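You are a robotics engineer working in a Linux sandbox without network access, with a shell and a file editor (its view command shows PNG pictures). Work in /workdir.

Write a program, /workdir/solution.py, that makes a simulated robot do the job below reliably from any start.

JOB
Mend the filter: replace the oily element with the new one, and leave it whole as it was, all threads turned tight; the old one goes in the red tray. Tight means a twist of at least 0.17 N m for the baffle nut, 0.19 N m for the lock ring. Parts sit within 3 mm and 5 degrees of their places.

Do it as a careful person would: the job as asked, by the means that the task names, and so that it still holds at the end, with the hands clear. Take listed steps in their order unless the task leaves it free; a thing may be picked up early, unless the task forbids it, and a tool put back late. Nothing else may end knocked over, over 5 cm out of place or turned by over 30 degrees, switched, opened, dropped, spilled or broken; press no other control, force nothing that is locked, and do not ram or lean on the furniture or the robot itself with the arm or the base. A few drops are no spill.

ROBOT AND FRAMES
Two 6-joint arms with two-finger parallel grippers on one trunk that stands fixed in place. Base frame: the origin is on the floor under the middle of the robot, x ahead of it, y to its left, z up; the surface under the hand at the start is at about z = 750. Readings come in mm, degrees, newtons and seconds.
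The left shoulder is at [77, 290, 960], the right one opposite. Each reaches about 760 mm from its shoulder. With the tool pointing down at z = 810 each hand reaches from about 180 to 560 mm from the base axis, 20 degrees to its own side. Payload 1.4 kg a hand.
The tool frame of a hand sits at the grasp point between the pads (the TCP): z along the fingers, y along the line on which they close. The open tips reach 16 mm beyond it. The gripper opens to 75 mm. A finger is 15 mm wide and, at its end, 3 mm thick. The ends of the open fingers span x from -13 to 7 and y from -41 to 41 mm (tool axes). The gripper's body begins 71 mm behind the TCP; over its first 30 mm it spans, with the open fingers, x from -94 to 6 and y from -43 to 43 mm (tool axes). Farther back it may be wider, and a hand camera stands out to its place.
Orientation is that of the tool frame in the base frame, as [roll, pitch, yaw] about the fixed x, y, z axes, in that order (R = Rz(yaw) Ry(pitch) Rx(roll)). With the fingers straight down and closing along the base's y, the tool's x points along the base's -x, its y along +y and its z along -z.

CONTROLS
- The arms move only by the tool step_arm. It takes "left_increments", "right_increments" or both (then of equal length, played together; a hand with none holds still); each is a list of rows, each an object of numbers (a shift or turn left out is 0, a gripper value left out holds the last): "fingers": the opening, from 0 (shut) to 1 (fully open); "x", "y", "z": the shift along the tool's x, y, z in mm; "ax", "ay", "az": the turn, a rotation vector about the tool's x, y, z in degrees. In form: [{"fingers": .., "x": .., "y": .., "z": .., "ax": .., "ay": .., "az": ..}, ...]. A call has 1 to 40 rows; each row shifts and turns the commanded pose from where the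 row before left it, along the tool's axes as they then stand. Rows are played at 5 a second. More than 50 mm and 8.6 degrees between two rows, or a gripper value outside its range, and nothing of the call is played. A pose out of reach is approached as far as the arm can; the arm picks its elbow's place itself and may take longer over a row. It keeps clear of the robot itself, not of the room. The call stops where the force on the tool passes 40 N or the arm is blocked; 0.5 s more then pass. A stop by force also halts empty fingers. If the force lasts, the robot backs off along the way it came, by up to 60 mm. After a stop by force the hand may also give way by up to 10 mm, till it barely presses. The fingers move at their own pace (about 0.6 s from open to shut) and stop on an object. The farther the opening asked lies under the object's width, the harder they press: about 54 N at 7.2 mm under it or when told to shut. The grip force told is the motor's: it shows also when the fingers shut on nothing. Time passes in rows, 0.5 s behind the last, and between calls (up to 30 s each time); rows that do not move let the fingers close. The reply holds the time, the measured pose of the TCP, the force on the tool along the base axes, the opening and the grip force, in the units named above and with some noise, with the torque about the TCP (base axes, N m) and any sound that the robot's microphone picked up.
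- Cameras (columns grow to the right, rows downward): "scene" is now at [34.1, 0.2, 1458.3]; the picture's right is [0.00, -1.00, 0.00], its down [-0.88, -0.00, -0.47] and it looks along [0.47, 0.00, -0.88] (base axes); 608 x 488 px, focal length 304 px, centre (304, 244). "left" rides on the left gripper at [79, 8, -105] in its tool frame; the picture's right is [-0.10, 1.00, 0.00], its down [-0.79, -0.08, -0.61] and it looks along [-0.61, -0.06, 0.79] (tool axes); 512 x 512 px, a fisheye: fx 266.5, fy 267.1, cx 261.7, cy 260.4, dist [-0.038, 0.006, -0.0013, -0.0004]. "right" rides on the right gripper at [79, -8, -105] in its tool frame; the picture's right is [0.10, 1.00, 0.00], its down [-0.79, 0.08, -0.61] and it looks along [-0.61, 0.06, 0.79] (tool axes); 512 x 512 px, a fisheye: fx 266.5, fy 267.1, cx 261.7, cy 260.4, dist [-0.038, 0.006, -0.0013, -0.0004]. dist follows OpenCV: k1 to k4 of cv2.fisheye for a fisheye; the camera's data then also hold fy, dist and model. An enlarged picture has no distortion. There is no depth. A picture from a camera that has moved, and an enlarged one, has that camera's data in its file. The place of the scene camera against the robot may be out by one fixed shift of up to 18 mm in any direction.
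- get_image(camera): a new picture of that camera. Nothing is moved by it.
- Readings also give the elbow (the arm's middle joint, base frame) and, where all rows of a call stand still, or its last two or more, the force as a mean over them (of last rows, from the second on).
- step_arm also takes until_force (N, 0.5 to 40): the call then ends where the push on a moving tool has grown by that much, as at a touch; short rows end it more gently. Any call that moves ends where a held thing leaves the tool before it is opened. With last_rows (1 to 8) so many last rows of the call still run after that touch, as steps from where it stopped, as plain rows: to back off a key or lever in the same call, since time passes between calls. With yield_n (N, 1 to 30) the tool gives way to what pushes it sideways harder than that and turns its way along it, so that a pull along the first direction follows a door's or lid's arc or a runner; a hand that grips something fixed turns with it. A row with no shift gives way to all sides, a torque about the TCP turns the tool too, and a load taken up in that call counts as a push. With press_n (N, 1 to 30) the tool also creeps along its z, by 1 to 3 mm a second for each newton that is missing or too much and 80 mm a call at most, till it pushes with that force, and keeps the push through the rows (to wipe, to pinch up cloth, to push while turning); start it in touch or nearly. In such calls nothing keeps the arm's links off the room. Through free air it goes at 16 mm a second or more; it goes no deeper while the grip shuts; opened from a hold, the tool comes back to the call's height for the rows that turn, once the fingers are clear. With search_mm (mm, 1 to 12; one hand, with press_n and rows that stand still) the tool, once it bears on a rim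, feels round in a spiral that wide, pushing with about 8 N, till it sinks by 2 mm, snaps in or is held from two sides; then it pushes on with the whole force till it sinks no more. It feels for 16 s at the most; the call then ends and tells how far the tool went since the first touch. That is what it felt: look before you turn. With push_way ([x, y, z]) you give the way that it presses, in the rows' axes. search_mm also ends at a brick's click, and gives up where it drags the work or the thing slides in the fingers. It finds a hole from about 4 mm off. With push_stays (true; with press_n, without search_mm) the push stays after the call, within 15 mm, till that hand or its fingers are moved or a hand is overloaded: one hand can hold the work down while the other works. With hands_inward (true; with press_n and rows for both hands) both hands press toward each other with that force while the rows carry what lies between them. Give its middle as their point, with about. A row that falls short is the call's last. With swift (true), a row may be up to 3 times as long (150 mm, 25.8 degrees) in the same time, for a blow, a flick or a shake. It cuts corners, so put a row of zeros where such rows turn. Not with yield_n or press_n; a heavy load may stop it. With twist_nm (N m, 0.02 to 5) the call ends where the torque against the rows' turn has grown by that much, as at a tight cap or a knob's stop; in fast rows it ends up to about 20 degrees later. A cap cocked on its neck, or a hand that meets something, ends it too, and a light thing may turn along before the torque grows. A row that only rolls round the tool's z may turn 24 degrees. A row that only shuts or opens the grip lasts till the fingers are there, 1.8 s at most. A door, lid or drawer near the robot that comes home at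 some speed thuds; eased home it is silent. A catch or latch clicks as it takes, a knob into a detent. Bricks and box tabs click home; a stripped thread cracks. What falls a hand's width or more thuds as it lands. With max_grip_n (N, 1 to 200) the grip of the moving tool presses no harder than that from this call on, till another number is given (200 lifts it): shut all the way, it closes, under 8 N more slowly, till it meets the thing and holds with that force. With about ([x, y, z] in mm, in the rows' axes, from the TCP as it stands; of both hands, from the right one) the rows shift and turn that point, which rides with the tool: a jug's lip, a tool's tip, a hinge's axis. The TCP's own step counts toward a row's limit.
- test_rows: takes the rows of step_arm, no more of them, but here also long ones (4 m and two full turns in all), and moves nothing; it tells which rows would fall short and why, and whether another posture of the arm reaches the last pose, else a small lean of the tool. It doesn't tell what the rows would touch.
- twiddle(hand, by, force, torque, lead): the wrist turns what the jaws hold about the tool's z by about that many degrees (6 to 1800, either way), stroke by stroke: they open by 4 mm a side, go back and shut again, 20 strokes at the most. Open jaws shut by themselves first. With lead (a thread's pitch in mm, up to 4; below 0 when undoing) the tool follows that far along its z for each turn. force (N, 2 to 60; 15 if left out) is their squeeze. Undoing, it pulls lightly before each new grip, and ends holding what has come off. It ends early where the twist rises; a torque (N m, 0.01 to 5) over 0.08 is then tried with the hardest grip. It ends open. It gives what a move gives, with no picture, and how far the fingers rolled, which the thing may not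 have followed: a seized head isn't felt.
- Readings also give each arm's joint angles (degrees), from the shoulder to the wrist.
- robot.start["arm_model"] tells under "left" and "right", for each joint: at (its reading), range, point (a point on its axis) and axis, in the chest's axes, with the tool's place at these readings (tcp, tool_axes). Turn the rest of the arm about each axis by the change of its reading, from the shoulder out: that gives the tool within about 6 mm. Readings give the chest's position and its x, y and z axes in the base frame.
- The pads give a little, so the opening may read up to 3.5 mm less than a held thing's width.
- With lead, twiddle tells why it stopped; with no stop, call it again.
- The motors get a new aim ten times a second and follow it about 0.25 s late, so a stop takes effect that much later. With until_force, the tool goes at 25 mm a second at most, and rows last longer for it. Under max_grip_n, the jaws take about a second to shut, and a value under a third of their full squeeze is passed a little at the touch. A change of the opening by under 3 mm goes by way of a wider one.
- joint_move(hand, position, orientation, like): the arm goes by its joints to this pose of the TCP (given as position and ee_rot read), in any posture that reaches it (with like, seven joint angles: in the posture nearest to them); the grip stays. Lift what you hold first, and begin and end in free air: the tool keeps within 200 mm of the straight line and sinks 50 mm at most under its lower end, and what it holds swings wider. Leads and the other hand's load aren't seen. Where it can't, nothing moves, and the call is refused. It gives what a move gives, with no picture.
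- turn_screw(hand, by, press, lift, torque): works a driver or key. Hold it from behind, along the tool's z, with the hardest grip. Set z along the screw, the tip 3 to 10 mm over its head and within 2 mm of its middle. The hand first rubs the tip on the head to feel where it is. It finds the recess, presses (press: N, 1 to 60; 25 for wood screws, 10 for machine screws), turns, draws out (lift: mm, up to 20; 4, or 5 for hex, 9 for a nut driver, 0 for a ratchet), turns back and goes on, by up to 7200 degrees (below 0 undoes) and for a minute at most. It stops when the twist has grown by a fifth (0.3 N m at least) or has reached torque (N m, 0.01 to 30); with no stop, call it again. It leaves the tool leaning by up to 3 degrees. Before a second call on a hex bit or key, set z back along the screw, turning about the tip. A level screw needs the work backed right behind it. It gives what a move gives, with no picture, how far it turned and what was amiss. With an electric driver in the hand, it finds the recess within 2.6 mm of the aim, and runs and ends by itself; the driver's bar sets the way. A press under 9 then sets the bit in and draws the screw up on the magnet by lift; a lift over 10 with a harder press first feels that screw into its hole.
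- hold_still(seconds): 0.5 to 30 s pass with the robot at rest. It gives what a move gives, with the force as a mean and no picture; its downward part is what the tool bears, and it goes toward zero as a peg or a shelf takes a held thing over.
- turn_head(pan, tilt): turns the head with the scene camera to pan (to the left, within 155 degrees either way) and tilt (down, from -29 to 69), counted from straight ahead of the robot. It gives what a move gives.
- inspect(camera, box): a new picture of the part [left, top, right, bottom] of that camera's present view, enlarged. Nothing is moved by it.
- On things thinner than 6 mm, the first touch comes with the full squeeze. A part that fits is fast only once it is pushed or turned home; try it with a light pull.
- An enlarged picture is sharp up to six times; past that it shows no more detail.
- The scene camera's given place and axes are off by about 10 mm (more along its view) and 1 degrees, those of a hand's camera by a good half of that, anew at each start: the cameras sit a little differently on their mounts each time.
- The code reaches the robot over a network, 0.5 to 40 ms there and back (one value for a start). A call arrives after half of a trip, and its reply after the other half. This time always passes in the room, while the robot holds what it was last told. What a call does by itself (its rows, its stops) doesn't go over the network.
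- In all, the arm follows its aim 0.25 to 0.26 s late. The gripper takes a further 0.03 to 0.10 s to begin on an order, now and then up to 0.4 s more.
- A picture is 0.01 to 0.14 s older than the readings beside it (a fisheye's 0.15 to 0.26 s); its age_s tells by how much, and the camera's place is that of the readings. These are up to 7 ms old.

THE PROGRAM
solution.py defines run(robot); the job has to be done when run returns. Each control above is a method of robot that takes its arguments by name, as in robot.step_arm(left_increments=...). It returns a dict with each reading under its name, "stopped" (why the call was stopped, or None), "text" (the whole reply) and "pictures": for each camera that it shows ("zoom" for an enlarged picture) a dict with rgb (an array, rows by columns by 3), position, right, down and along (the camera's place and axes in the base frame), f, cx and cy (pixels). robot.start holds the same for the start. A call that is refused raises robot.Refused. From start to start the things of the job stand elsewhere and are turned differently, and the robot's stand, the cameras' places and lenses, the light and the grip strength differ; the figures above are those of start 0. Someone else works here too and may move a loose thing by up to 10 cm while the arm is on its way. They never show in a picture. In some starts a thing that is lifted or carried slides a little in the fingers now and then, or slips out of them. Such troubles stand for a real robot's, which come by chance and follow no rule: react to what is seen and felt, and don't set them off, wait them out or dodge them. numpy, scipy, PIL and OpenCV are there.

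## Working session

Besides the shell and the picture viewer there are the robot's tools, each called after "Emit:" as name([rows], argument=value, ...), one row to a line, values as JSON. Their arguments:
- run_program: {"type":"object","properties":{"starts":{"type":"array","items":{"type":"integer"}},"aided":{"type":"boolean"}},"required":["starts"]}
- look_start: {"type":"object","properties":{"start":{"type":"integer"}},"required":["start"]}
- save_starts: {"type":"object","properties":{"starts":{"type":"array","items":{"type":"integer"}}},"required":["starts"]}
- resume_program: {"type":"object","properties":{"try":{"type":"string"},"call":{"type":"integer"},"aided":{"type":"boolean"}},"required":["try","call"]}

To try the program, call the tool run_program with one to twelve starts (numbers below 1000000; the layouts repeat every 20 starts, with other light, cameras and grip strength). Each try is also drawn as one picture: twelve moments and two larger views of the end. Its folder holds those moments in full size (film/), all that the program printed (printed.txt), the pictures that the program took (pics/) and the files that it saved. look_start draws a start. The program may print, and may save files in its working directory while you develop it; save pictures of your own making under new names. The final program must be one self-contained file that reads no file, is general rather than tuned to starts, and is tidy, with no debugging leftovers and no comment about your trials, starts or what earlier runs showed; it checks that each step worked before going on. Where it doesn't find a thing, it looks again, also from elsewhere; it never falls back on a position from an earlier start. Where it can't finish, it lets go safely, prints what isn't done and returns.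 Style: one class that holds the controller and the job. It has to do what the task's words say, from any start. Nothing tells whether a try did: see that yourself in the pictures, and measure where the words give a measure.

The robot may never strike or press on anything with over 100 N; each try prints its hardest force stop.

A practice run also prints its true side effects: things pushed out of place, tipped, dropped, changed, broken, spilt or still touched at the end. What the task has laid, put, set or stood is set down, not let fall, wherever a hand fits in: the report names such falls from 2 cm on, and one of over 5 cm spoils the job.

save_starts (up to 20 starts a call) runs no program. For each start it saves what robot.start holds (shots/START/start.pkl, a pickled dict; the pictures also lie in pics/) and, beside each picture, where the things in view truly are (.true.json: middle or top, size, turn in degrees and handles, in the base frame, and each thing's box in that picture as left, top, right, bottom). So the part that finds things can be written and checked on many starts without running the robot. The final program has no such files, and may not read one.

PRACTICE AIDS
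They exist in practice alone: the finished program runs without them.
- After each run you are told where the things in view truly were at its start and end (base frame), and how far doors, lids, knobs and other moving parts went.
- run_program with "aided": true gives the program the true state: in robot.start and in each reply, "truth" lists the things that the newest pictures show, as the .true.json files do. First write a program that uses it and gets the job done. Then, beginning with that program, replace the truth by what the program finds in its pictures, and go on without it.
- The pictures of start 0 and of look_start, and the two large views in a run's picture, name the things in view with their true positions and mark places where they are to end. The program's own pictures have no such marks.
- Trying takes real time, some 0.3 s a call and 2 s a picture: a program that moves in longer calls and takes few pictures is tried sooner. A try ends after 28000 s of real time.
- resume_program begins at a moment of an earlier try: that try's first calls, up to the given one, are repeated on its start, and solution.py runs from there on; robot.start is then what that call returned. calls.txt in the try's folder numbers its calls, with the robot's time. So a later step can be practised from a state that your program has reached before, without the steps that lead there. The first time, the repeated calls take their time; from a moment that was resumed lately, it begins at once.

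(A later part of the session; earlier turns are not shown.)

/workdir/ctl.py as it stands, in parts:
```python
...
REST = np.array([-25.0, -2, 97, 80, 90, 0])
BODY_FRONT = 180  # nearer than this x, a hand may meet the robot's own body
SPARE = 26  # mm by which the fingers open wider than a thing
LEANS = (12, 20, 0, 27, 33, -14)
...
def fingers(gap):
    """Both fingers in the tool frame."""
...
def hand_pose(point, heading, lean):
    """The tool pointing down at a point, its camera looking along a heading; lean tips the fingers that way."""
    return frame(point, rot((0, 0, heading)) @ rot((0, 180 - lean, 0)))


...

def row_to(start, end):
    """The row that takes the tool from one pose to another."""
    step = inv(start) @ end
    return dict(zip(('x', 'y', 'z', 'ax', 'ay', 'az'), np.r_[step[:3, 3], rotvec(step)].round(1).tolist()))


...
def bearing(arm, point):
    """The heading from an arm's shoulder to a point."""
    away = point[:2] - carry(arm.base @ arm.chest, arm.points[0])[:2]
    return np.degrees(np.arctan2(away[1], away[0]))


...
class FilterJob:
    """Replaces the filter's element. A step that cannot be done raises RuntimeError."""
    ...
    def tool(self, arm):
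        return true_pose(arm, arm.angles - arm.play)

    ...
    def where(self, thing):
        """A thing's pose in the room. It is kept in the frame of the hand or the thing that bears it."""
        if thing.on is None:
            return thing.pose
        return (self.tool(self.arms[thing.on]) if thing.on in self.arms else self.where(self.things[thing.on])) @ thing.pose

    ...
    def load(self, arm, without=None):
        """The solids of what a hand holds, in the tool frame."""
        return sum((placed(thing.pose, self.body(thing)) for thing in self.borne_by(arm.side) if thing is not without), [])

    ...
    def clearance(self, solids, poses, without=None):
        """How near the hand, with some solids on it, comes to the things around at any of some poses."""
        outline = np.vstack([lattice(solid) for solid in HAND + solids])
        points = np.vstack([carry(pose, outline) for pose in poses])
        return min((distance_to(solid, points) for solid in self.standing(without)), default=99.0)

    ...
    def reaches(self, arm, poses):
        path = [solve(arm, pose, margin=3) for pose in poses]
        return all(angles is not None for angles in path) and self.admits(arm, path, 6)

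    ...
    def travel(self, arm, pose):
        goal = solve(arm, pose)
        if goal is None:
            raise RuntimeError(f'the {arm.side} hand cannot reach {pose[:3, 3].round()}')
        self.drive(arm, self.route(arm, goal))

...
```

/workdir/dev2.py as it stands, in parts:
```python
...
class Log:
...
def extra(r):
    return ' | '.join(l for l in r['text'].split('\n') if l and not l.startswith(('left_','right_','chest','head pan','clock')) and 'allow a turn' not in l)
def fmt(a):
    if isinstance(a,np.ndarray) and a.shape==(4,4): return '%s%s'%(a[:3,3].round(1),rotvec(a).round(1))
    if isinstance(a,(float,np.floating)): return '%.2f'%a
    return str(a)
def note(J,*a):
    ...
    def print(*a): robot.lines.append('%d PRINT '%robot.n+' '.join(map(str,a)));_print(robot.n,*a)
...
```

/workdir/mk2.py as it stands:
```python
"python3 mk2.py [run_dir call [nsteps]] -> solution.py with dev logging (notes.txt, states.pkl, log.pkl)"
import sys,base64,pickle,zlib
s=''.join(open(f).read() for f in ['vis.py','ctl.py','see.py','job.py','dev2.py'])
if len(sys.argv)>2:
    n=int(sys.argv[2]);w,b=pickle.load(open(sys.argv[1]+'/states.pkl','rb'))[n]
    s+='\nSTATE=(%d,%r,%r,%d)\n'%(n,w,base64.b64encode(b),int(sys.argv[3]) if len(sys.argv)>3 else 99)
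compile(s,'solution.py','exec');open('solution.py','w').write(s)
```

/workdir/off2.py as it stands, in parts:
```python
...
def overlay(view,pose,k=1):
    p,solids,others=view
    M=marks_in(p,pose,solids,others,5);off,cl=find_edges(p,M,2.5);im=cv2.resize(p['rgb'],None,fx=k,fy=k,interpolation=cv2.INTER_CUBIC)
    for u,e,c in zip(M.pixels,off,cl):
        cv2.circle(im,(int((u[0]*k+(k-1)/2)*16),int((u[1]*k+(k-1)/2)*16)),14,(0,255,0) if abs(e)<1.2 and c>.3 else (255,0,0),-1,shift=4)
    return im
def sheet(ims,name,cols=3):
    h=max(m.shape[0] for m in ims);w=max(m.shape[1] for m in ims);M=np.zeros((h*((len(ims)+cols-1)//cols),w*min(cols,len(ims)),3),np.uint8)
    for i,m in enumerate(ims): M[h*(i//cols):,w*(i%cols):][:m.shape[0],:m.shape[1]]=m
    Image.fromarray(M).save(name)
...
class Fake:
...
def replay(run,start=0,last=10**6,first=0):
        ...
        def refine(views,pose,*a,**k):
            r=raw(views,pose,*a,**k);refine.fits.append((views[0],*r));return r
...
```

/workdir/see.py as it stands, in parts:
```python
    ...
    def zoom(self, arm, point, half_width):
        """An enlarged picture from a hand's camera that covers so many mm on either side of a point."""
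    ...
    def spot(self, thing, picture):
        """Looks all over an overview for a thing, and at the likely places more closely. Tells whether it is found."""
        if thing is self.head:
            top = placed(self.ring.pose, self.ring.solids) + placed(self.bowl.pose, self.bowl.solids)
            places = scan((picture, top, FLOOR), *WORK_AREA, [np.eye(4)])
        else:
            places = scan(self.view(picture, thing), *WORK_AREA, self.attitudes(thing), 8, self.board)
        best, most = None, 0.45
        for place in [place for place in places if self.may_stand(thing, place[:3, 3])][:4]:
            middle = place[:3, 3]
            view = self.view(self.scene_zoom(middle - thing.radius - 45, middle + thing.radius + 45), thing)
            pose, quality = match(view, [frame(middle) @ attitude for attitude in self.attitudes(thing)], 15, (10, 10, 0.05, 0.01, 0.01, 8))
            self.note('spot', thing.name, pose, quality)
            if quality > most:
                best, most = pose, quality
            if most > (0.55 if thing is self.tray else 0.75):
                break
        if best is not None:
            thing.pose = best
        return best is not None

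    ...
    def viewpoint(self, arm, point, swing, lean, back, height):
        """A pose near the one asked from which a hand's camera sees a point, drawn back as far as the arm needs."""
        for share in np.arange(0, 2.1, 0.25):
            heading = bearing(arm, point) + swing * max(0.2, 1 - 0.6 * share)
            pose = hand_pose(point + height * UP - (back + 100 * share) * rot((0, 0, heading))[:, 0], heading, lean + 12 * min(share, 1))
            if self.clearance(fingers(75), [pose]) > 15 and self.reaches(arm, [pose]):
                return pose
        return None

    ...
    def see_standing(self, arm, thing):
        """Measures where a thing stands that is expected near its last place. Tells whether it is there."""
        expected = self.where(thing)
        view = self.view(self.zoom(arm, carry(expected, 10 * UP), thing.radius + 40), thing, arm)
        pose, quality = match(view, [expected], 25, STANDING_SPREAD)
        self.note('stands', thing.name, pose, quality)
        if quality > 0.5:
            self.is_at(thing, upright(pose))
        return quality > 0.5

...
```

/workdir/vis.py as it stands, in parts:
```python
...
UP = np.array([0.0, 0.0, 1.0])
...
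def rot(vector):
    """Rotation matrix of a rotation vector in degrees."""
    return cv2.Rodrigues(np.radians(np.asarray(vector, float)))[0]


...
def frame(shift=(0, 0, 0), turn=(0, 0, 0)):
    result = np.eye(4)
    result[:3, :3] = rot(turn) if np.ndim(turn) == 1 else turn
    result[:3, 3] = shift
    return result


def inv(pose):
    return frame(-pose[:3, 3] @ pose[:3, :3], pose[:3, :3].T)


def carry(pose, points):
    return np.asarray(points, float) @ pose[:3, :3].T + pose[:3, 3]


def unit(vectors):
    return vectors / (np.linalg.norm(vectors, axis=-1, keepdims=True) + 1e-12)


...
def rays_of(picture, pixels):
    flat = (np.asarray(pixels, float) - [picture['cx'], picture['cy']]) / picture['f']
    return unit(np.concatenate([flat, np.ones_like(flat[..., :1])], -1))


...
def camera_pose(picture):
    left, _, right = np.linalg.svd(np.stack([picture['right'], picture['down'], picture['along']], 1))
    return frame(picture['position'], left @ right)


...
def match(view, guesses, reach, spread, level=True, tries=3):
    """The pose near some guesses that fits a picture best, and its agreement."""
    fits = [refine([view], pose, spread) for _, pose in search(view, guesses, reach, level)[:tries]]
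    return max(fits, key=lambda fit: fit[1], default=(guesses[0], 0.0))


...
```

View /workdir/v/a.png

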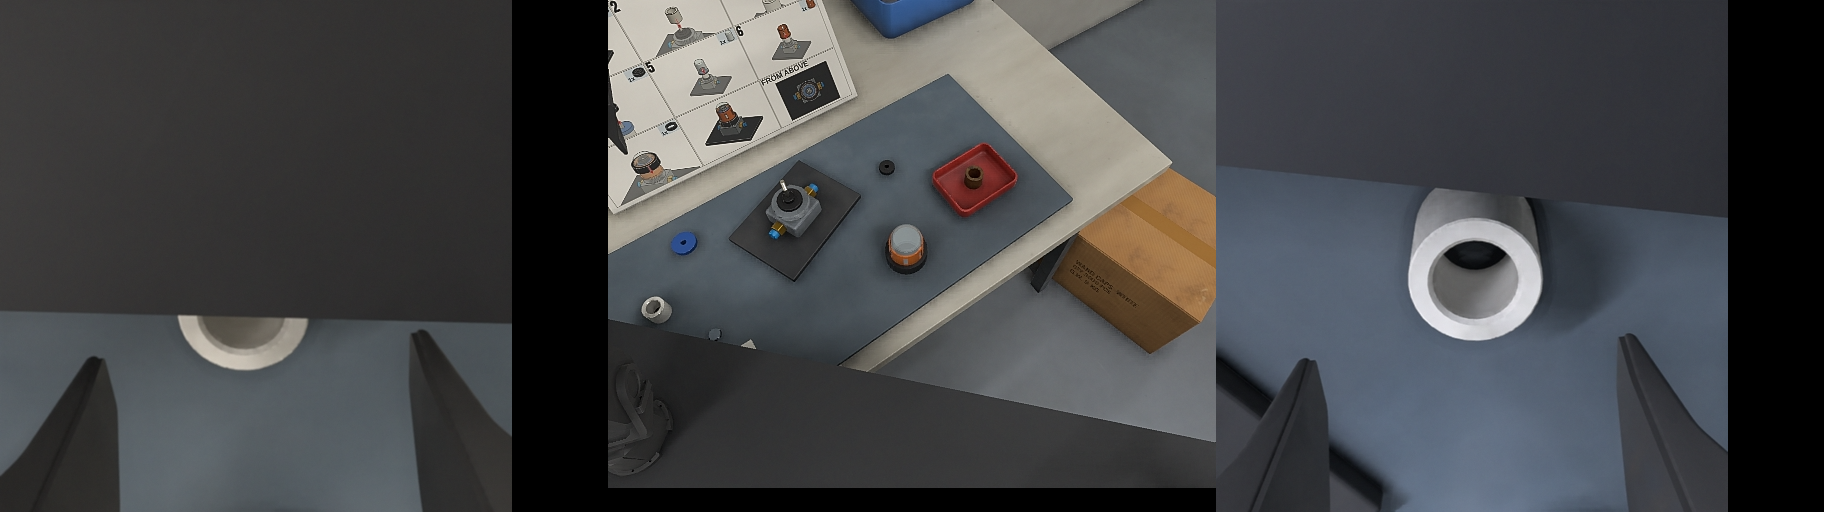

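```bash
cd /workdir && python3 - <<'E'
exec(open('off2.py').read())
L=load('runs/027_start31');L2=load('runs/027_start22')
def plane(p,a,b):
    C=camera_pose(p);r=rays_of(p,[a,b])@C[:3,:3].T;n=unit(np.cross(*r));return C[:3,3],r,n
sc=[r['pictures']['zoom'] for n,k,r,t in L[290:336] if n=='inspect'][0]
for nm,p,a,b in (('h31',L[286][2]['pictures']['zoom'],(0,311),(511,323)),('sc',sc,(0,320),(607,441)),('h22',L2[307][2]['pictures']['zoom'],(0,166),(511,217))):
    c,r,n=plane(p,a,b);print(nm,c)
    for z in (830,845,860,880,900,915): print('  ',z,[(c+x*(z-c[2])/x[2])[:2].round() for x in r])
ims=[r['pictures']['zoom']['rgb'] for n,k,r,t in L[:22] if n=='inspect']
sheet([ims[0],ims[-2]],'v/a.png')
E
cut -c1-100 runs/027_start31/notes.txt | head -12
```

```text
h31 [116.4 402.6 939.2]
   830 [array([167., 356.]), array([180., 437.])]
   845 [array([160., 362.]), array([172., 432.])]
   860 [array([153., 368.]), array([163., 428.])]
   880 [array([144., 377.]), array([151., 421.])]
   900 [array([135., 386.]), array([139., 415.])]
   915 [array([128., 392.]), array([131., 410.])]
sc [  39.1   15.1 1463.9]
   830 [array([148., 430.]), array([ 142., -286.])]
   845 [array([146., 420.]), array([ 140., -279.])]
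   860 [array([143., 410.]), array([ 137., -272.])]
   880 [array([140., 397.]), array([ 134., -263.])]
   900 [array([136., 384.]), array([ 131., -253.])]
   915 [array([134., 374.]), array([ 128., -246.])]
h22 [133.9 246.2 938.8]
   830 [array([174., 217.]), array([170., 287.])]
   845 [array([169., 221.]), array([165., 281.])]
   860 [array([163., 225.]), array([160., 276.])]
   880 [array([156., 230.]), array([154., 268.])]
   900 [array([148., 236.]), array([147., 261.])]
   915 [array([143., 240.]), array([142., 255.])]
0 0s STEP find the filter, the tray and the new element
1 test_rows says: every row is in reach
3 test_rows says: every row is in reach
9 6s spot head [354.8 268.5 759. ][  0.    0.  158.2] 0.63 TRUE [372.0, 254.0, 0.0] tilt 0 rel [0. 0
11 6s spot head [670.  356.7 759. ][-0.  -0.  30.4] 0.25 TRUE [372.0, 254.0, 0.0] tilt 0 rel [0. 0.]
13 6s spot head [465.3 414.7 759. ][-0.  0. 44.] 0.17 TRUE [372.0, 254.0, 0.0] tilt 0 rel [0. 0.]
15 6s spot head [677.  511.9 759. ][-0.  -0.  30.2] 0.15 TRUE [372.0, 254.0, 0.0] tilt 0 rel [0. 0.]
17 6s spot tray [463.   13.7 759. ][  0.    0.  135.5] 0.71
19 6s spot new element [182.5 409.3 759. ][0.  0.  7.9] 0.47 TRUE [202.0, 387.0, 0.0] tilt 0 rel [-1
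21 6s spot new element [665.1 128.5 759. ][-0. -0. -0.] 0.05 TRUE [202.0, 387.0, 0.0] tilt 0 rel [-1
22 test_rows says: every row is in reach
23 test_rows says: every row is in reach
```

View /workdir/v/a.png

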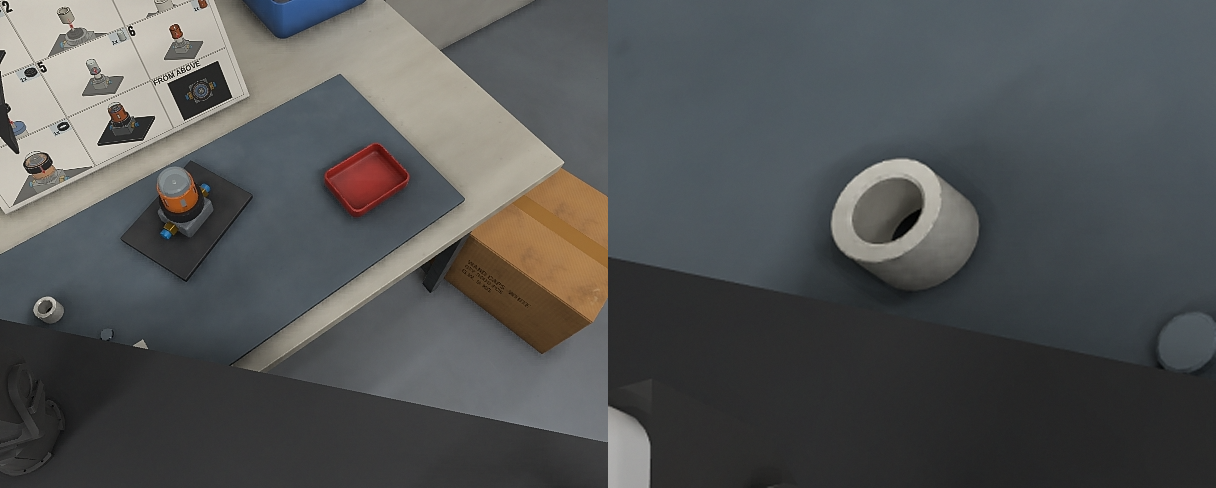

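```bash
cd /workdir && python3 - <<'E'
exec(open('off2.py').read())
J,o=replay('runs/027_start31',0,21)
x=[x for x in o if x.name=='new element'][0]
ims=[overlay(x.view,x.pose)]
for sp in ((10,10,.05,.01,.01,8),(10,10,10,.5,.5,8),(10,10,20,2,2,8)):
    p,q=refine.raw([x.view],x.pose,sp);print(sp,fmt(inv(x.pose)@p),q)
ims.append(overlay(x.view,p))
sheet([cv2.resize(m[100:340,170:430],None,fx=2,fy=2) for m in ims],'v/a.png')
E
```

```text
replay ended Stop(21, 'test_rows')
(10, 10, 0.05, 0.01, 0.01, 8) [-0.   0.4  0. ][ 0.   0.  -8.1] 0.4413019782537255
(10, 10, 10, 0.5, 0.5, 8) [-1.9 -2.7  6. ][0.1 0.3 5.9] 0.5546017700917946
(10, 10, 20, 2, 2, 8) [-3.8 -5.9 12.2][ 0.8  1.1 -7.3] 0.8662985430220582
```

View /workdir/v/a.png

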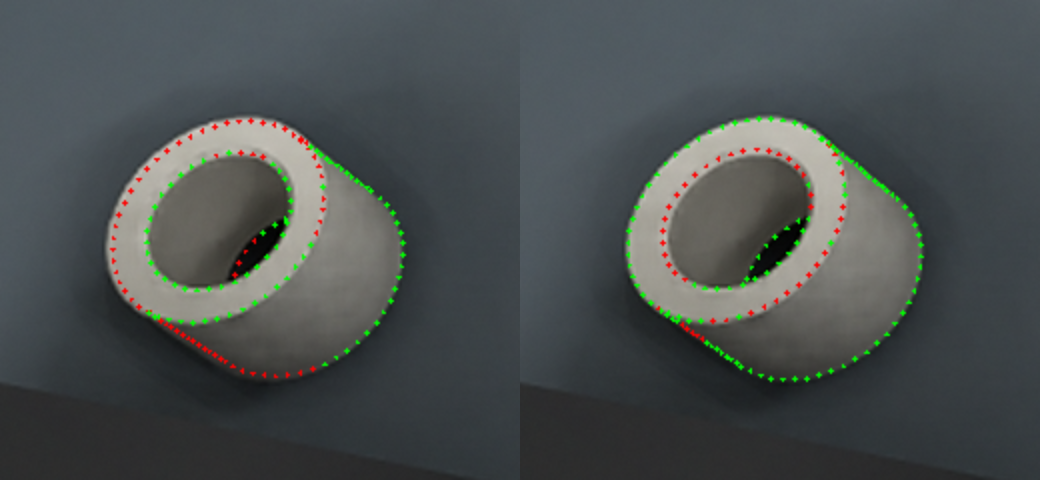

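```bash
cd /workdir && cat > ed.py <<'E'
def sub(f,a,b,n=1):
    s=open(f).read();assert s.count(a)>=1,(f,a);assert n==0 or s.count(a)==n,(f,a,s.count(a));open(f,'w').write(s.replace(a,b))
E
python3 - <<'E'
exec(open('/workdir/ed.py').read())
sub('see.py',"""            self.note('spot', thing.name, pose, quality)
""","""            quality = max(quality, refine([view], pose, (20, 20, 20, 2, 2, 8))[1])
            self.note('spot', thing.name, pose, quality)
""")
sub('see.py',"""        \"\"\"A pose near the one asked from which a hand's camera sees a point, drawn back as far as the arm needs.\"\"\"
        for share in np.arange(0, 2.1, 0.25):
            heading = bearing(arm, point) + swing * max(0.2, 1 - 0.6 * share)
            pose = hand_pose(point + height * UP - (back + 100 * share) * rot((0, 0, heading))[:, 0], heading, lean + 12 * min(share, 1))
            if self.clearance(fingers(75), [pose]) > 15 and self.reaches(arm, [pose]):
""","""        \"\"\"A pose near the one asked from which a hand's camera sees a point, drawn back or put forward as the arm needs.\"\"\"
        for share in (*np.arange(0, 2.1, 0.25), -0.4, -0.8, -1.2, -1.6):
            heading = bearing(arm, point) + swing * max(0.2, 1 - 0.6 * abs(share))
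            pose = hand_pose(point + height * UP - (back + 100 * share) * rot((0, 0, heading))[:, 0], heading, lean + 12 * np.clip(share, -0.4, 1))
            if not is_hidden(pose @ arm.mount, point) and self.clearance(fingers(75), [pose]) > 15 and self.reaches(arm, [pose]):
""")
sub('see.py',"""        expected = self.where(thing)
        view = self.view(self.zoom(arm, carry(expected, 10 * UP), thing.radius + 40), thing, arm)
        pose, quality = match(""","""        expected, stand = self.where(thing), self.tool(arm)
        hidden = is_hidden(stand @ arm.mount, expected[:3, 3] - (thing.radius, 0, 0))
        if hidden:
            self.travel(arm, frame((BODY_FRONT - (stand @ arm.mount)[0, 3], 0, 0)) @ stand)
        view = self.view(self.zoom(arm, carry(expected, 10 * UP), thing.radius + 40), thing, arm)
        if hidden:
            self.travel(arm, stand)
        pose, quality = match(""")
sub('ctl.py',"""def row_to(start, end):""","""def is_hidden(camera, point):
    \"\"\"Whether the plate that bears the arms may hide a point from a camera.\"\"\"
    eye = camera[:3, 3]
    return eye[0] < BODY_FRONT - 10 and np.interp(BODY_FRONT - 10, (eye[0], point[0]), (eye[2], point[2])) < BODY_TOP


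def row_to(start, end):""")
sub('ctl.py',"BODY_FRONT = 180  # nearer than this x, a hand may meet the robot's own body\n","BODY_FRONT, BODY_TOP = 180, 875  # the plate that bears the arms lies within this x and z\n")
sub('dev2.py',"and 'allow a turn' not in l)","and 'allow a turn' not in l and 'in reach' not in l and 'would fall short' not in l)")
E
cat > an23.py <<'E'
exec(open('off2.py').read())
for d in sorted(glob.glob('runs/025*')+glob.glob('runs/027*')):
    L=load(d)[:40];J=FilterJob(Fake(L));P=[r['pictures']['zoom'] for n,k,r,t in L if n=='inspect' and k['camera']=='scene']
    lines=[l for l in open(d+'/notes.txt') if ' spot ' in l][:len(P)-1];out=[]
    for l in lines:
        n=int(l.split()[0]);name=l.split('spot ')[1].split(' [')[0];import re
        v=[np.array(x.split(),float) for x in re.findall(r'\[([^\]]*)\]',l)[:2]];pose=frame(*v);p=L[n][2]['pictures']['zoom'];p['pose']=camera_pose(p)
        view=J.view(p,J.things[name]);q0=refine([view],pose,(10,10,.05,.01,.01,8))[1];q1=refine([view],pose,(20,20,20,2,2,8))[1]
        out.append('%s %.2f>%.2f'%(name[:4],q0,q1))
    print(d[-8:],' | '.join(out))
E
python3 an23.py
```

```text
_start11 head 0.91>0.94 | tray 0.48>0.71 | tray 0.32>0.52 | tray 0.23>0.25 | tray 0.25>0.26 | new  0.94>0.94
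_start13 head 0.53>0.93 | head 0.13>0.13 | head 0.26>0.27 | head 0.10>0.13 | tray 0.50>0.76 | tray 0.38>0.43 | tray 0.20>0.29 | tray 0.19>0.20 | new  0.79>0.93
_start15 head 0.56>0.93 | head 0.14>0.15 | head 0.13>0.14 | head 0.17>0.17 | tray 0.56>0.67 | new  0.87>0.93
_start19 head 0.78>0.88 | tray 0.57>0.75 | new  0.87>0.93
5_start2 head 0.61>0.95 | head 0.15>0.13 | head 0.19>0.22 | head 0.23>0.25 | tray 0.56>0.80 | new  0.67>0.93 | new  0.10>0.09 | new  0.05>0.06
5_start9 head 0.56>0.81 | head 0.16>0.19 | head 0.18>0.20 | head 0.14>0.15 | tray 0.71>0.74 | new  0.50>0.84 | new  0.48>0.91 | new  0.12>0.13
_start22 head 0.62>0.95 | head 0.12>0.21 | head 0.18>0.19 | head 0.12>0.12 | tray 0.43>0.81 | new  0.85>0.88 | tray 0.45>0.80 | tray 0.46>0.80 | tray 0.08>0.07 | tray 0.27>0.28
_start31 head 0.63>0.94 | head 0.25>0.26 | head 0.18>0.29 | head 0.15>0.17 | tray 0.71>0.69 | new  0.45>0.92 | new  0.05>0.05
```

```bash
cd /workdir && python3 - <<'E'
exec(open('/workdir/ed.py').read())
sub('see.py',"best, most = None, 0.45\n        for place in [","best, most = None, 0.55\n        for place in [")
sub('see.py',"(0.55 if thing is self.tray else 0.75)","(0.65 if thing is self.tray else 0.75)")
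E
cat > summ.py <<'E'
import sys,glob,re
for d in sorted(glob.glob('runs/%s_*'%sys.argv[1])):
    try: L=open(d+'/notes.txt').read().split('\n')
    except OSError: print(d,'no notes');continue
    q={}
    for l in L:
        m=re.match(r'\d+ \d+s (spot|mount|sight|filter|level|stands|held|about) .*?\] (\d\.\d\d)',l)
        if m: q.setdefault(m[1],[]).append(float(m[2]))
    held=[[float(x) for x in re.findall(r'-?[\d.]+',l.split('[',1)[1].split(' TRUE')[0])][:6] for l in L if ' held ' in l]
    print(d,' '.join('%s %.2f'%(k,min(v)) for k,v in q.items()),'| held dev %.1f mm %.1f deg'%(max([max(map(abs,h[:3])) for h in held]+[0]),max([max(map(abs,h[3:5])) for h in held]+[0])),'| lowers',sum(' lower ' in l for l in L))
    for l in L:
        if ' says: ' in l or ' missed ' in l: print('   ',l[:200])
E
python3 summ.py 027 | grep -v test_rows; python3 mk2.py
```

```text
runs/027_start22 spot 0.04 mount 0.91 sight 0.83 filter 0.81 level 0.78 held 0.61 stands 0.69 | held dev 2.0 mm 2.3 deg | lowers 10
runs/027_start31 spot 0.05 mount 0.93 sight 0.86 filter 0.80 level 0.76 held 0.73 stands 0.24 about 0.23 | held dev 0.7 mm 0.4 deg | lowers 0
```

Emit:
run_program(starts=[31,29,33,34,28,50,47,23,24,25,26,37], aided=true)

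```text
start 31: the program ran to its end; ended at 1301 s after 641 calls; force stops 0; side effects: none; picture: runs/028_start31/film.png
truly, at the start (base frame, mm): filter head middle [372.0, 254.0, 812.0], turned -21.0 degrees; new element middle [202.0, 387.0, 772.0], turned 72.0 degrees; baffle middle [372.0, 254.0, 849.0], turned -21.0 degrees; filter bowl middle [372.0, 254.0, 843.0], turned -21.0 degrees; bowl guard middle [372.0, 254.0, 838.0], turned -21.0 degrees; baffle nut middle [372.0, 254.0, 859.0], turned -21.0 degrees; lock ring middle [372.0, 254.0, 813.0], turned -21.0 degrees; red tray top [483.0, 5.0, 763.0], turned -43.0 degrees; filter kit board middle [357.0, 193.0, 757.0], turned -43.0 degrees; air filter leaflet middle [544.0, 445.0, 883.0], turned -45.0 degrees; scrap tray middle [483.0, 5.0, 771.0], turned -43.0 degrees
truly, at the end (base frame, mm): filter head middle [372.0, 254.0, 812.0], turned -21.0 degrees; new element middle [372.0, 254.0, 832.0], turned 55.0 degrees; baffle middle [372.0, 255.0, 849.0], turned -22.0 degrees; filter bowl middle [372.0, 254.0, 843.0], turned -21.0 degrees; bowl guard middle [372.0, 254.0, 838.0], turned -21.0 degrees; baffle nut middle [372.0, 254.0, 859.0], turned 165.0 degrees; lock ring middle [372.0, 254.0, 813.0], turned -167.0 degrees; oily element middle [483.0, 7.0, 776.0], turned 28.0 degrees; red tray top [483.0, 5.0, 763.0], turned -44.0 degrees; air filter leaflet middle [544.0, 445.0, 883.0], turned -45.0 degrees; filter kit board middle [358.0, 193.0, 757.0], turned -44.0 degrees
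376 Trying again: the baffle nut does not go on.
409 Trying again: the baffle nut does not go on.
442 Trying again: the baffle nut does not go on.
547 The baffle nut is tight: 0.42 N m at the wrist.
635 The lock ring is tight: 0.70 N m at the wrist.
636 The filter has its new element and is closed tight; the oily one is in the red tray.

start 29: the program ran to its end; ended at 1227 s after 545 calls; force stops 0; side effects: none; picture: runs/028_start29/film.png
truly, at the start (base frame, mm): filter head middle [488.0, 50.0, 812.0], turned 2.0 degrees; new element middle [420.0, 181.0, 772.0], turned 89.0 degrees; filter bowl middle [488.0, 50.0, 843.0], turned 2.0 degrees; bowl guard middle [488.0, 50.0, 838.0], turned 2.0 degrees; lock ring middle [488.0, 50.0, 813.0], turned 2.0 degrees; red tray top [630.0, -161.0, 763.0], turned -45.0 degrees; filter kit board middle [510.0, 30.0, 757.0], turned -45.0 degrees; air filter leaflet middle [686.0, 304.0, 883.0], turned -45.0 degrees
truly, at the end (base frame, mm): filter head middle [489.0, 50.0, 812.0], turned 2.0 degrees; new element middle [489.0, 50.0, 832.0], turned 77.0 degrees; baffle middle [489.0, 50.0, 849.0], turned 2.0 degrees; filter bowl middle [488.0, 50.0, 843.0], turned 3.0 degrees; bowl guard middle [489.0, 49.0, 838.0], turned 3.0 degrees; baffle nut middle [489.0, 50.0, 859.0], turned -173.0 degrees; lock ring middle [489.0, 50.0, 813.0], turned -146.0 degrees; oily element middle [636.0, -157.0, 776.0], turned 2.0 degrees; red tray top [630.0, -161.0, 763.0], turned -45.0 degrees; batch press air lever middle [400.0, 711.0, 794.0], turned to 0.0 degrees (shut 90.0, open 0.0)
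truly, parts that move: batch press air lever turns from 90 (shut) to 0 (open) degrees: 0 at the start, 0 to 0 on the way, 0 at the end; batch press trigger slides from 0 (shut) to 3 (open) mm: -0 at the start, -0 to -0 on the way, -0 at the end
445 The baffle nut is tight: 0.44 N m at the wrist.
540 The lock ring is tight: 0.54 N m at the wrist.
541 The filter has its new element and is closed tight; the oily one is in the red tray.

start 33: the program ran to its end; ended at 1117 s after 507 calls; force stops 0; side effects: none; picture: runs/028_start33/film.png
truly, at the start (base frame, mm): filter head middle [458.0, -122.0, 812.0], turned -50.0 degrees; new element middle [506.0, 45.0, 772.0], turned 13.0 degrees; filter bowl middle [458.0, -122.0, 843.0], turned -50.0 degrees; bowl guard middle [458.0, -122.0, 838.0], turned -50.0 degrees; baffle nut middle [458.0, -122.0, 859.0], turned -50.0 degrees; lock ring middle [458.0, -122.0, 813.0], turned -50.0 degrees; red tray top [584.0, -256.0, 763.0], turned -47.0 degrees; filter kit board middle [470.0, -61.0, 757.0], turned -47.0 degrees; scrap tray middle [584.0, -256.0, 771.0], turned -47.0 degrees; air filter leaflet middle [580.0, 268.0, 883.0], turned -45.0 degrees
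truly, at the end (base frame, mm): filter head middle [458.0, -122.0, 812.0], turned -50.0 degrees; new element middle [458.0, -122.0, 832.0], turned -1.0 degrees; baffle middle [457.0, -122.0, 849.0], turned -51.0 degrees; filter bowl middle [458.0, -122.0, 843.0], turned -51.0 degrees; bowl guard middle [459.0, -122.0, 838.0], turned -51.0 degrees; baffle nut middle [458.0, -122.0, 859.0], turned 120.0 degrees; lock ring middle [458.0, -122.0, 813.0], turned 172.0 degrees; oily element middle [586.0, -254.0, 776.0], turned -45.0 degrees; red tray top [584.0, -256.0, 763.0], turned -47.0 degrees; batch press air lever middle [294.0, 676.0, 794.0], turned to 0.0 degrees (shut 90.0, open 0.0); air filter leaflet middle [580.0, 268.0, 883.0], turned -45.0 degrees; scrap tray middle [584.0, -256.0, 771.0], turned -47.0 degrees
truly, parts that move: batch press air lever turns from 90 (shut) to 0 (open) degrees: 0 at the start, 0 to 0 on the way, 0 at the end; batch press trigger slides from 0 (shut) to 3 (open) mm: -0 at the start, -0 to -0 on the way, -0 at the end
417 The baffle nut is tight: 0.45 N m at the wrist.
501 The lock ring is tight: 0.42 N m at the wrist.
502 The filter has its new element and is closed tight; the oily one is in the red tray.

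start 34: the program ran to its end; ended at 1242 s after 565 calls; force stops 0; side effects: none; picture: runs/028_start34/film.png
truly, at the start (base frame, mm): filter head middle [399.0, 91.0, 812.0], turned -35.0 degrees; new element middle [496.0, 143.0, 772.0], turned 130.0 degrees; baffle middle [399.0, 91.0, 849.0], turned -35.0 degrees; filter bowl middle [399.0, 91.0, 843.0], turned -35.0 degrees; bowl guard middle [399.0, 91.0, 838.0], turned -35.0 degrees; baffle nut middle [399.0, 91.0, 859.0], turned -35.0 degrees; lock ring middle [399.0, 91.0, 813.0], turned -35.0 degrees; red tray top [607.0, -109.0, 763.0], turned -44.0 degrees; filter kit board middle [484.0, 80.0, 757.0], turned -44.0 degrees; air filter leaflet middle [650.0, 339.0, 883.0], turned -45.0 degrees; scrap tray middle [607.0, -109.0, 771.0], turned -44.0 degrees
truly, at the end (base frame, mm): filter head middle [400.0, 90.0, 812.0], turned -35.0 degrees; new element middle [399.0, 90.0, 832.0], turned 37.0 degrees; baffle middle [400.0, 91.0, 849.0], turned -72.0 degrees; filter bowl middle [400.0, 91.0, 843.0], turned -35.0 degrees; bowl guard middle [400.0, 90.0, 838.0], turned -35.0 degrees; baffle nut middle [400.0, 90.0, 859.0], turned 58.0 degrees; lock ring middle [400.0, 90.0, 813.0], turned -177.0 degrees; oily element middle [609.0, -104.0, 776.0], turned -63.0 degrees; red tray top [607.0, -109.0, 763.0], turned -44.0 degrees; air filter leaflet middle [650.0, 339.0, 883.0], turned -45.0 degrees; batch press air lever middle [365.0, 746.0, 794.0], turned to 0.0 degrees (shut 90.0, open 0.0)
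truly, parts that move: batch press air lever turns from 90 (shut) to 0 (open) degrees: 0 at the start, 0 to 0 on the way, 0 at the end
473 The baffle nut is tight: 0.53 N m at the wrist.
559 The lock ring is tight: 0.44 N m at the wrist.
560 The filter has its new element and is closed tight; the oily one is in the red tray.

start 28: the program ran to its end; ended at 1328 s after 719 calls; force stops 0; side effects: none; picture: runs/028_start28/film.png
truly, at the start (base frame, mm): filter head middle [373.0, 85.0, 812.0], turned -38.0 degrees; new element middle [258.0, 284.0, 772.0], turned 116.0 degrees; baffle middle [373.0, 85.0, 849.0], turned -38.0 degrees; filter bowl middle [373.0, 85.0, 843.0], turned -38.0 degrees; bowl guard middle [373.0, 85.0, 838.0], turned -38.0 degrees; baffle nut middle [373.0, 85.0, 859.0], turned -38.0 degrees; lock ring middle [373.0, 85.0, 813.0], turned -38.0 degrees; red tray top [505.0, -101.0, 763.0], turned -45.0 degrees; filter kit board middle [384.0, 89.0, 757.0], turned -45.0 degrees; scrap tray middle [505.0, -101.0, 771.0], turned -45.0 degrees; air filter leaflet middle [544.0, 375.0, 883.0], turned -45.0 degrees
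truly, at the end (base frame, mm): filter head middle [374.0, 84.0, 812.0], turned -38.0 degrees; new element middle [374.0, 85.0, 832.0], turned 69.0 degrees; baffle middle [373.0, 84.0, 849.0], turned -62.0 degrees; filter bowl middle [374.0, 84.0, 843.0], turned -38.0 degrees; bowl guard middle [374.0, 84.0, 838.0], turned -38.0 degrees; baffle nut middle [374.0, 84.0, 859.0], turned 33.0 degrees; lock ring middle [374.0, 84.0, 813.0], turned 176.0 degrees; oily element middle [505.0, -97.0, 776.0], turned -39.0 degrees; red tray top [505.0, -102.0, 763.0], turned -45.0 degrees; air filter leaflet middle [544.0, 375.0, 883.0], turned -45.0 degrees; filter kit board middle [384.0, 89.0, 757.0], turned -45.0 degrees
truly, parts that move: batch press air lever turns from 90 (shut) to 0 (open) degrees: 0 at the start, 0 to 0 on the way, 0 at the end
227 Trying again: the left hand fell short (stopped in row 9 (left hand): the held thing left the tool; the commanded pose is now the measured one).
328 Trying again: the left hand fell short (out of reach).
377 Trying again: the left hand fell short (out of reach).
397 Trying again: the left hand fell short (out of reach).
417 Trying again: the left hand fell short (out of reach).
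437 Trying again: the left hand fell short (out of reach).
461 Trying again: the left hand fell short (out of reach).
481 Trying again: the left hand fell short (out of reach).
628 The baffle nut is tight: 0.42 N m at the wrist.
713 The lock ring is tight: 0.43 N m at the wrist.
714 The filter has its new element and is closed tight; the oily one is in the red tray.

start 50: the program ran to its end; ended at 1162 s after 549 calls; force stops 0; side effects: none; picture: runs/028_start50/film.png
truly, at the start (base frame, mm): filter head middle [354.0, 40.0, 812.0], turned -47.0 degrees; new element middle [224.0, 228.0, 772.0], turned 149.0 degrees; baffle middle [354.0, 40.0, 849.0], turned -47.0 degrees; filter bowl middle [354.0, 40.0, 843.0], turned -47.0 degrees; bowl guard middle [354.0, 40.0, 838.0], turned -47.0 degrees; baffle nut middle [354.0, 40.0, 859.0], turned -47.0 degrees; lock ring middle [354.0, 40.0, 813.0], turned -47.0 degrees; red tray top [497.0, -159.0, 763.0], turned -44.0 degrees; filter kit board middle [373.0, 30.0, 757.0], turned -44.0 degrees; air filter leaflet middle [522.0, 288.0, 883.0], turned -46.0 degrees; scrap tray middle [497.0, -159.0, 771.0], turned -44.0 degrees
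truly, at the end (base frame, mm): filter head middle [354.0, 39.0, 812.0], turned -47.0 degrees; new element middle [355.0, 40.0, 832.0], turned 156.0 degrees; baffle middle [354.0, 40.0, 849.0], turned -48.0 degrees; filter bowl middle [354.0, 40.0, 843.0], turned -48.0 degrees; bowl guard middle [354.0, 39.0, 838.0], turned -49.0 degrees; baffle nut middle [354.0, 39.0, 859.0], turned 145.0 degrees; lock ring middle [354.0, 39.0, 813.0], turned 167.0 degrees; oily element middle [498.0, -156.0, 776.0], turned -78.0 degrees; red tray top [497.0, -159.0, 763.0], turned -44.0 degrees; air filter leaflet middle [522.0, 288.0, 883.0], turned -46.0 degrees; batch press air lever middle [258.0, 711.0, 794.0], turned to 0.0 degrees (shut 90.0, open 0.0); scrap tray middle [497.0, -159.0, 771.0], turned -44.0 degrees; piping chart middle [664.0, 466.0, 867.0], turned -45.0 degrees
truly, parts that move: batch press air lever turns from 90 (shut) to 0 (open) degrees: 0 at the start, 0 to 0 on the way, 0 at the end
457 The baffle nut is tight: 0.43 N m at the wrist.
543 The lock ring is tight: 0.42 N m at the wrist.
544 The filter has its new element and is closed tight; the oily one is in the red tray.

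start 47: the program ran to its end; ended at 1140 s after 514 calls; force stops 0; side effects: none; picture: runs/028_start47/film.png
truly, at the start (base frame, mm): filter head middle [409.0, -25.0, 812.0], turned -64.0 degrees; new element middle [316.0, 165.0, 772.0], turned 15.0 degrees; baffle middle [409.0, -25.0, 849.0], turned -64.0 degrees; filter bowl middle [409.0, -25.0, 843.0], turned -64.0 degrees; bowl guard middle [409.0, -25.0, 838.0], turned -64.0 degrees; baffle nut middle [409.0, -25.0, 859.0], turned -64.0 degrees; lock ring middle [409.0, -25.0, 813.0], turned -64.0 degrees; red tray top [550.0, -205.0, 763.0], turned -45.0 degrees; filter kit board middle [430.0, -14.0, 757.0], turned -45.0 degrees; scrap tray middle [550.0, -205.0, 771.0], turned -45.0 degrees; air filter leaflet middle [544.0, 304.0, 883.0], turned -45.0 degrees
truly, at the end (base frame, mm): filter head middle [409.0, -25.0, 812.0], turned -64.0 degrees; new element middle [409.0, -25.0, 832.0], turned -11.0 degrees; baffle middle [409.0, -25.0, 849.0], turned -67.0 degrees; filter bowl middle [410.0, -25.0, 843.0], turned -65.0 degrees; bowl guard middle [409.0, -25.0, 838.0], turned -64.0 degrees; baffle nut middle [409.0, -25.0, 859.0], turned 125.0 degrees; lock ring middle [409.0, -25.0, 813.0], turned 154.0 degrees; oily element middle [552.0, -201.0, 776.0], turned -67.0 degrees; red tray top [551.0, -205.0, 763.0], turned -45.0 degrees; air filter leaflet middle [544.0, 304.0, 883.0], turned -45.0 degrees; batch press air lever middle [258.0, 711.0, 794.0], turned to 0.0 degrees (shut 90.0, open 0.0); scrap tray middle [551.0, -205.0, 771.0], turned -45.0 degrees; piping chart middle [664.0, 466.0, 867.0], turned -45.0 degrees
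truly, parts that move: batch press air lever turns from 90 (shut) to 0 (open) degrees: 0 at the start, 0 to 0 on the way, 0 at the end
420 The baffle nut is tight: 0.43 N m at the wrist.
508 The lock ring is tight: 0.67 N m at the wrist.
509 The filter has its new element and is closed tight; the oily one is in the red tray.

start 23: the program ran to its end; ended at 1138 s after 508 calls; force stops 0; side effects: none; picture: runs/028_start23/film.png
truly, at the start (base frame, mm): filter head middle [434.0, 57.0, 812.0], turned -56.0 degrees; new element middle [355.0, 233.0, 772.0], turned -86.0 degrees; baffle middle [434.0, 57.0, 849.0], turned -56.0 degrees; filter bowl middle [434.0, 57.0, 843.0], turned -56.0 degrees; bowl guard middle [434.0, 57.0, 838.0], turned -56.0 degrees; baffle nut middle [434.0, 57.0, 859.0], turned -56.0 degrees; lock ring middle [434.0, 57.0, 813.0], turned -56.0 degrees; red tray top [544.0, -79.0, 763.0], turned -45.0 degrees; filter kit board middle [425.0, 112.0, 757.0], turned -45.0 degrees; scrap tray middle [544.0, -79.0, 771.0], turned -45.0 degrees; air filter leaflet middle [617.0, 370.0, 883.0], turned -45.0 degrees
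truly, at the end (base frame, mm): filter head middle [434.0, 57.0, 812.0], turned -56.0 degrees; new element middle [434.0, 57.0, 832.0], turned -109.0 degrees; baffle middle [434.0, 58.0, 849.0], turned -55.0 degrees; filter bowl middle [434.0, 57.0, 843.0], turned -56.0 degrees; bowl guard middle [435.0, 57.0, 838.0], turned -56.0 degrees; baffle nut middle [434.0, 57.0, 859.0], turned 123.0 degrees; lock ring middle [434.0, 57.0, 813.0], turned 161.0 degrees; oily element middle [553.0, -80.0, 776.0], turned -60.0 degrees; red tray top [544.0, -79.0, 763.0], turned -45.0 degrees; air filter leaflet middle [617.0, 370.0, 883.0], turned -45.0 degrees; filter kit board middle [425.0, 112.0, 757.0], turned -45.0 degrees; batch press air lever middle [329.0, 782.0, 794.0], turned to 0.0 degrees (shut 90.0, open 0.0)
truly, parts that move: batch press air lever turns from 90 (shut) to 0 (open) degrees: 0 at the start, 0 to 0 on the way, 0 at the end
418 The baffle nut is tight: 0.43 N m at the wrist.
502 The lock ring is tight: 0.43 N m at the wrist.
503 The filter has its new element and is closed tight; the oily one is in the red tray.

start 24: the program ran to its end; ended at 1179 s after 545 calls; force stops 0; side effects: none; picture: runs/028_start24/film.png
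truly, at the start (base frame, mm): filter head middle [440.0, 68.0, 812.0], turned -52.0 degrees; new element middle [434.0, 261.0, 772.0], turned -135.0 degrees; baffle middle [440.0, 68.0, 849.0], turned -52.0 degrees; filter bowl middle [440.0, 68.0, 843.0], turned -52.0 degrees; bowl guard middle [440.0, 68.0, 838.0], turned -52.0 degrees; baffle nut middle [440.0, 68.0, 859.0], turned -52.0 degrees; lock ring middle [440.0, 68.0, 813.0], turned -52.0 degrees; red tray top [587.0, -91.0, 763.0], turned -44.0 degrees; filter kit board middle [464.0, 99.0, 757.0], turned -44.0 degrees; scrap tray middle [587.0, -91.0, 771.0], turned -44.0 degrees; air filter leaflet middle [650.0, 339.0, 883.0], turned -45.0 degrees
truly, at the end (base frame, mm): filter head middle [440.0, 68.0, 812.0], turned -52.0 degrees; new element middle [440.0, 68.0, 832.0], turned -164.0 degrees; baffle middle [439.0, 68.0, 849.0], turned -50.0 degrees; filter bowl middle [440.0, 68.0, 843.0], turned -52.0 degrees; bowl guard middle [440.0, 67.0, 838.0], turned -53.0 degrees; baffle nut middle [440.0, 68.0, 859.0], turned 126.0 degrees; lock ring middle [440.0, 68.0, 813.0], turned 164.0 degrees; oily element middle [587.0, -87.0, 776.0], turned -74.0 degrees; red tray top [587.0, -91.0, 763.0], turned -44.0 degrees; air filter leaflet middle [650.0, 339.0, 883.0], turned -45.0 degrees; filter kit board middle [464.0, 99.0, 757.0], turned -44.0 degrees; batch press trigger middle [28.0, 697.0, 785.0], slid to -0.0 (shut 0.0, open 3.0)
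truly, parts that move: batch press air lever turns from 90 (shut) to 0 (open) degrees: 0 at the start, 0 to 0 on the way, 0 at the end; batch press trigger slides from 0 (shut) to 3 (open) mm: -0 at the start, -0 to -0 on the way, -0 at the end
453 The baffle nut is tight: 0.43 N m at the wrist.
539 The lock ring is tight: 0.42 N m at the wrist.
540 The filter has its new element and is closed tight; the oily one is in the red tray.

start 25: the program ran to its end; ended at 1242 s after 589 calls; force stops 0; side effects: none; picture: runs/028_start25/film.png
truly, at the start (base frame, mm): filter head middle [353.0, 146.0, 812.0], turned -54.0 degrees; new element middle [265.0, 288.0, 772.0], turned 54.0 degrees; baffle middle [353.0, 146.0, 849.0], turned -54.0 degrees; filter bowl middle [353.0, 146.0, 843.0], turned -54.0 degrees; bowl guard middle [353.0, 146.0, 838.0], turned -54.0 degrees; baffle nut middle [353.0, 146.0, 859.0], turned -54.0 degrees; lock ring middle [353.0, 146.0, 813.0], turned -54.0 degrees; red tray top [522.0, -96.0, 763.0], turned -43.0 degrees; air filter leaflet middle [580.0, 339.0, 883.0], turned -45.0 degrees; filter kit board middle [397.0, 92.0, 757.0], turned -43.0 degrees; scrap tray middle [522.0, -96.0, 771.0], turned -43.0 degrees; piping chart middle [699.0, 501.0, 867.0], turned -45.0 degrees
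truly, at the end (base frame, mm): filter head middle [353.0, 146.0, 812.0], turned -54.0 degrees; new element middle [353.0, 146.0, 832.0], turned 46.0 degrees; baffle middle [353.0, 146.0, 849.0], turned -53.0 degrees; filter bowl middle [353.0, 146.0, 843.0], turned -60.0 degrees; bowl guard middle [354.0, 146.0, 838.0], turned -62.0 degrees; baffle nut middle [353.0, 146.0, 859.0], turned 126.0 degrees; lock ring middle [353.0, 146.0, 813.0], turned 155.0 degrees; oily element middle [524.0, -92.0, 776.0], turned -26.0 degrees; red tray top [522.0, -96.0, 763.0], turned -43.0 degrees; air filter leaflet middle [580.0, 339.0, 883.0], turned -45.0 degrees; batch press air lever middle [294.0, 746.0, 794.0], turned to 0.0 degrees (shut 90.0, open 0.0); filter kit board middle [397.0, 92.0, 757.0], turned -43.0 degrees
truly, parts that move: batch press air lever turns from 90 (shut) to 0 (open) degrees: 0 at the start, 0 to 0 on the way, 0 at the end
309 Trying again: the new element is not where it was.
495 The baffle nut is tight: 0.44 N m at the wrist.
583 The lock ring is tight: 0.61 N m at the wrist.
584 The filter has its new element and is closed tight; the oily one is in the red tray.

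start 26: the program ran to its end; ended at 1116 s after 509 calls; force stops 0; side effects: none; picture: runs/028_start26/film.png
truly, at the start (base frame, mm): filter head middle [445.0, 95.0, 812.0], turned -13.0 degrees; new element middle [395.0, 264.0, 772.0], turned -36.0 degrees; baffle middle [445.0, 95.0, 849.0], turned -13.0 degrees; filter bowl middle [445.0, 95.0, 843.0], turned -13.0 degrees; bowl guard middle [445.0, 95.0, 838.0], turned -13.0 degrees; baffle nut middle [445.0, 95.0, 859.0], turned -13.0 degrees; lock ring middle [445.0, 95.0, 813.0], turned -13.0 degrees; red tray top [545.0, -49.0, 763.0], turned -45.0 degrees; filter kit board middle [424.0, 141.0, 757.0], turned -45.0 degrees; scrap tray middle [545.0, -49.0, 771.0], turned -45.0 degrees; air filter leaflet middle [565.0, 400.0, 883.0], turned -44.0 degrees
truly, at the end (base frame, mm): filter head middle [446.0, 95.0, 812.0], turned -13.0 degrees; new element middle [446.0, 95.0, 832.0], turned -59.0 degrees; baffle middle [445.0, 95.0, 849.0], turned -14.0 degrees; filter bowl middle [446.0, 94.0, 843.0], turned -13.0 degrees; bowl guard middle [446.0, 94.0, 838.0], turned -13.0 degrees; baffle nut middle [446.0, 95.0, 859.0], turned 156.0 degrees; lock ring middle [446.0, 95.0, 813.0], turned -161.0 degrees; oily element middle [548.0, -53.0, 776.0], turned -21.0 degrees; red tray top [545.0, -49.0, 763.0], turned -45.0 degrees; air filter leaflet middle [565.0, 400.0, 883.0], turned -44.0 degrees; filter kit board middle [424.0, 141.0, 757.0], turned -45.0 degrees
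410 The baffle nut is tight: 0.47 N m at the wrist.
503 The lock ring is tight: 0.51 N m at the wrist.
504 The filter has its new element and is closed tight; the oily one is in the red tray.

start 37: the program ran to its end; ended at 1157 s after 511 calls; force stops 0; side effects: none; picture: runs/028_start37/film.png
truly, at the start (base frame, mm): filter head middle [427.0, 54.0, 812.0], turned -52.0 degrees; new element middle [487.0, 139.0, 772.0], turned 13.0 degrees; baffle middle [427.0, 54.0, 849.0], turned -52.0 degrees; filter bowl middle [427.0, 54.0, 843.0], turned -52.0 degrees; bowl guard middle [427.0, 54.0, 838.0], turned -52.0 degrees; baffle nut middle [427.0, 54.0, 859.0], turned -52.0 degrees; lock ring middle [427.0, 54.0, 813.0], turned -52.0 degrees; red tray top [551.0, -61.0, 763.0], turned -43.0 degrees; filter kit board middle [423.0, 126.0, 757.0], turned -43.0 degrees; air filter leaflet middle [598.0, 363.0, 883.0], turned -45.0 degrees; scrap tray middle [551.0, -61.0, 771.0], turned -43.0 degrees
truly, at the end (base frame, mm): filter head middle [427.0, 54.0, 812.0], turned -52.0 degrees; new element middle [427.0, 54.0, 832.0], turned -26.0 degrees; baffle middle [427.0, 54.0, 849.0], turned -51.0 degrees; filter bowl middle [427.0, 54.0, 843.0], turned -51.0 degrees; bowl guard middle [427.0, 54.0, 838.0], turned -51.0 degrees; baffle nut middle [427.0, 54.0, 859.0], turned 120.0 degrees; lock ring middle [427.0, 54.0, 813.0], turned 164.0 degrees; oily element middle [555.0, -62.0, 776.0], turned -28.0 degrees; red tray top [551.0, -61.0, 763.0], turned -43.0 degrees; air filter leaflet middle [598.0, 363.0, 883.0], turned -45.0 degrees; filter kit board middle [423.0, 126.0, 757.0], turned -43.0 degrees; batch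 press air lever middle [329.0, 782.0, 794.0], turned to 0.0 degrees (shut 90.0, open 0.0)
truly, parts that move: batch press air lever turns from 90 (shut) to 0 (open) degrees: 0 at the start, 0 to 0 on the way, 0 at the end
419 The baffle nut is tight: 0.45 N m at the wrist.
505 The lock ring is tight: 0.44 N m at the wrist.
506 The filter has its new element and is closed tight; the oily one is in the red tray.
```

```bash
cd /workdir; python3 summ.py 028
```

```text
runs/028_start23 spot 0.75 mount 0.94 sight 0.86 filter 0.75 level 0.71 held 0.69 stands 0.73 | held dev 0.6 mm 3.1 deg | lowers 9
runs/028_start24 spot 0.80 mount 0.94 sight 0.80 filter 0.76 level 0.70 held 0.71 stands 0.66 | held dev 1.3 mm 2.7 deg | lowers 9
runs/028_start25 spot 0.80 mount 0.89 sight 0.83 filter 0.77 level 0.75 held 0.63 stands 0.01 about 0.97 | held dev 1.1 mm 1.5 deg | lowers 10
runs/028_start26 spot 0.75 mount 0.96 sight 0.87 filter 0.78 level 0.78 held 0.69 stands 0.82 | held dev 0.8 mm 1.5 deg | lowers 9Traceback (most recent call last):
  File "/workdir/summ.py", line 9, in <module>
    held=[[float(x) for x in re.findall(r'-?[\d.]+',l.split('[',1)[1].split(' TRUE')[0])][:6] for l in L if ' held ' in l]
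                                                    ~~~~~~~~~~~~~~^^^
IndexError: list index out of range
```

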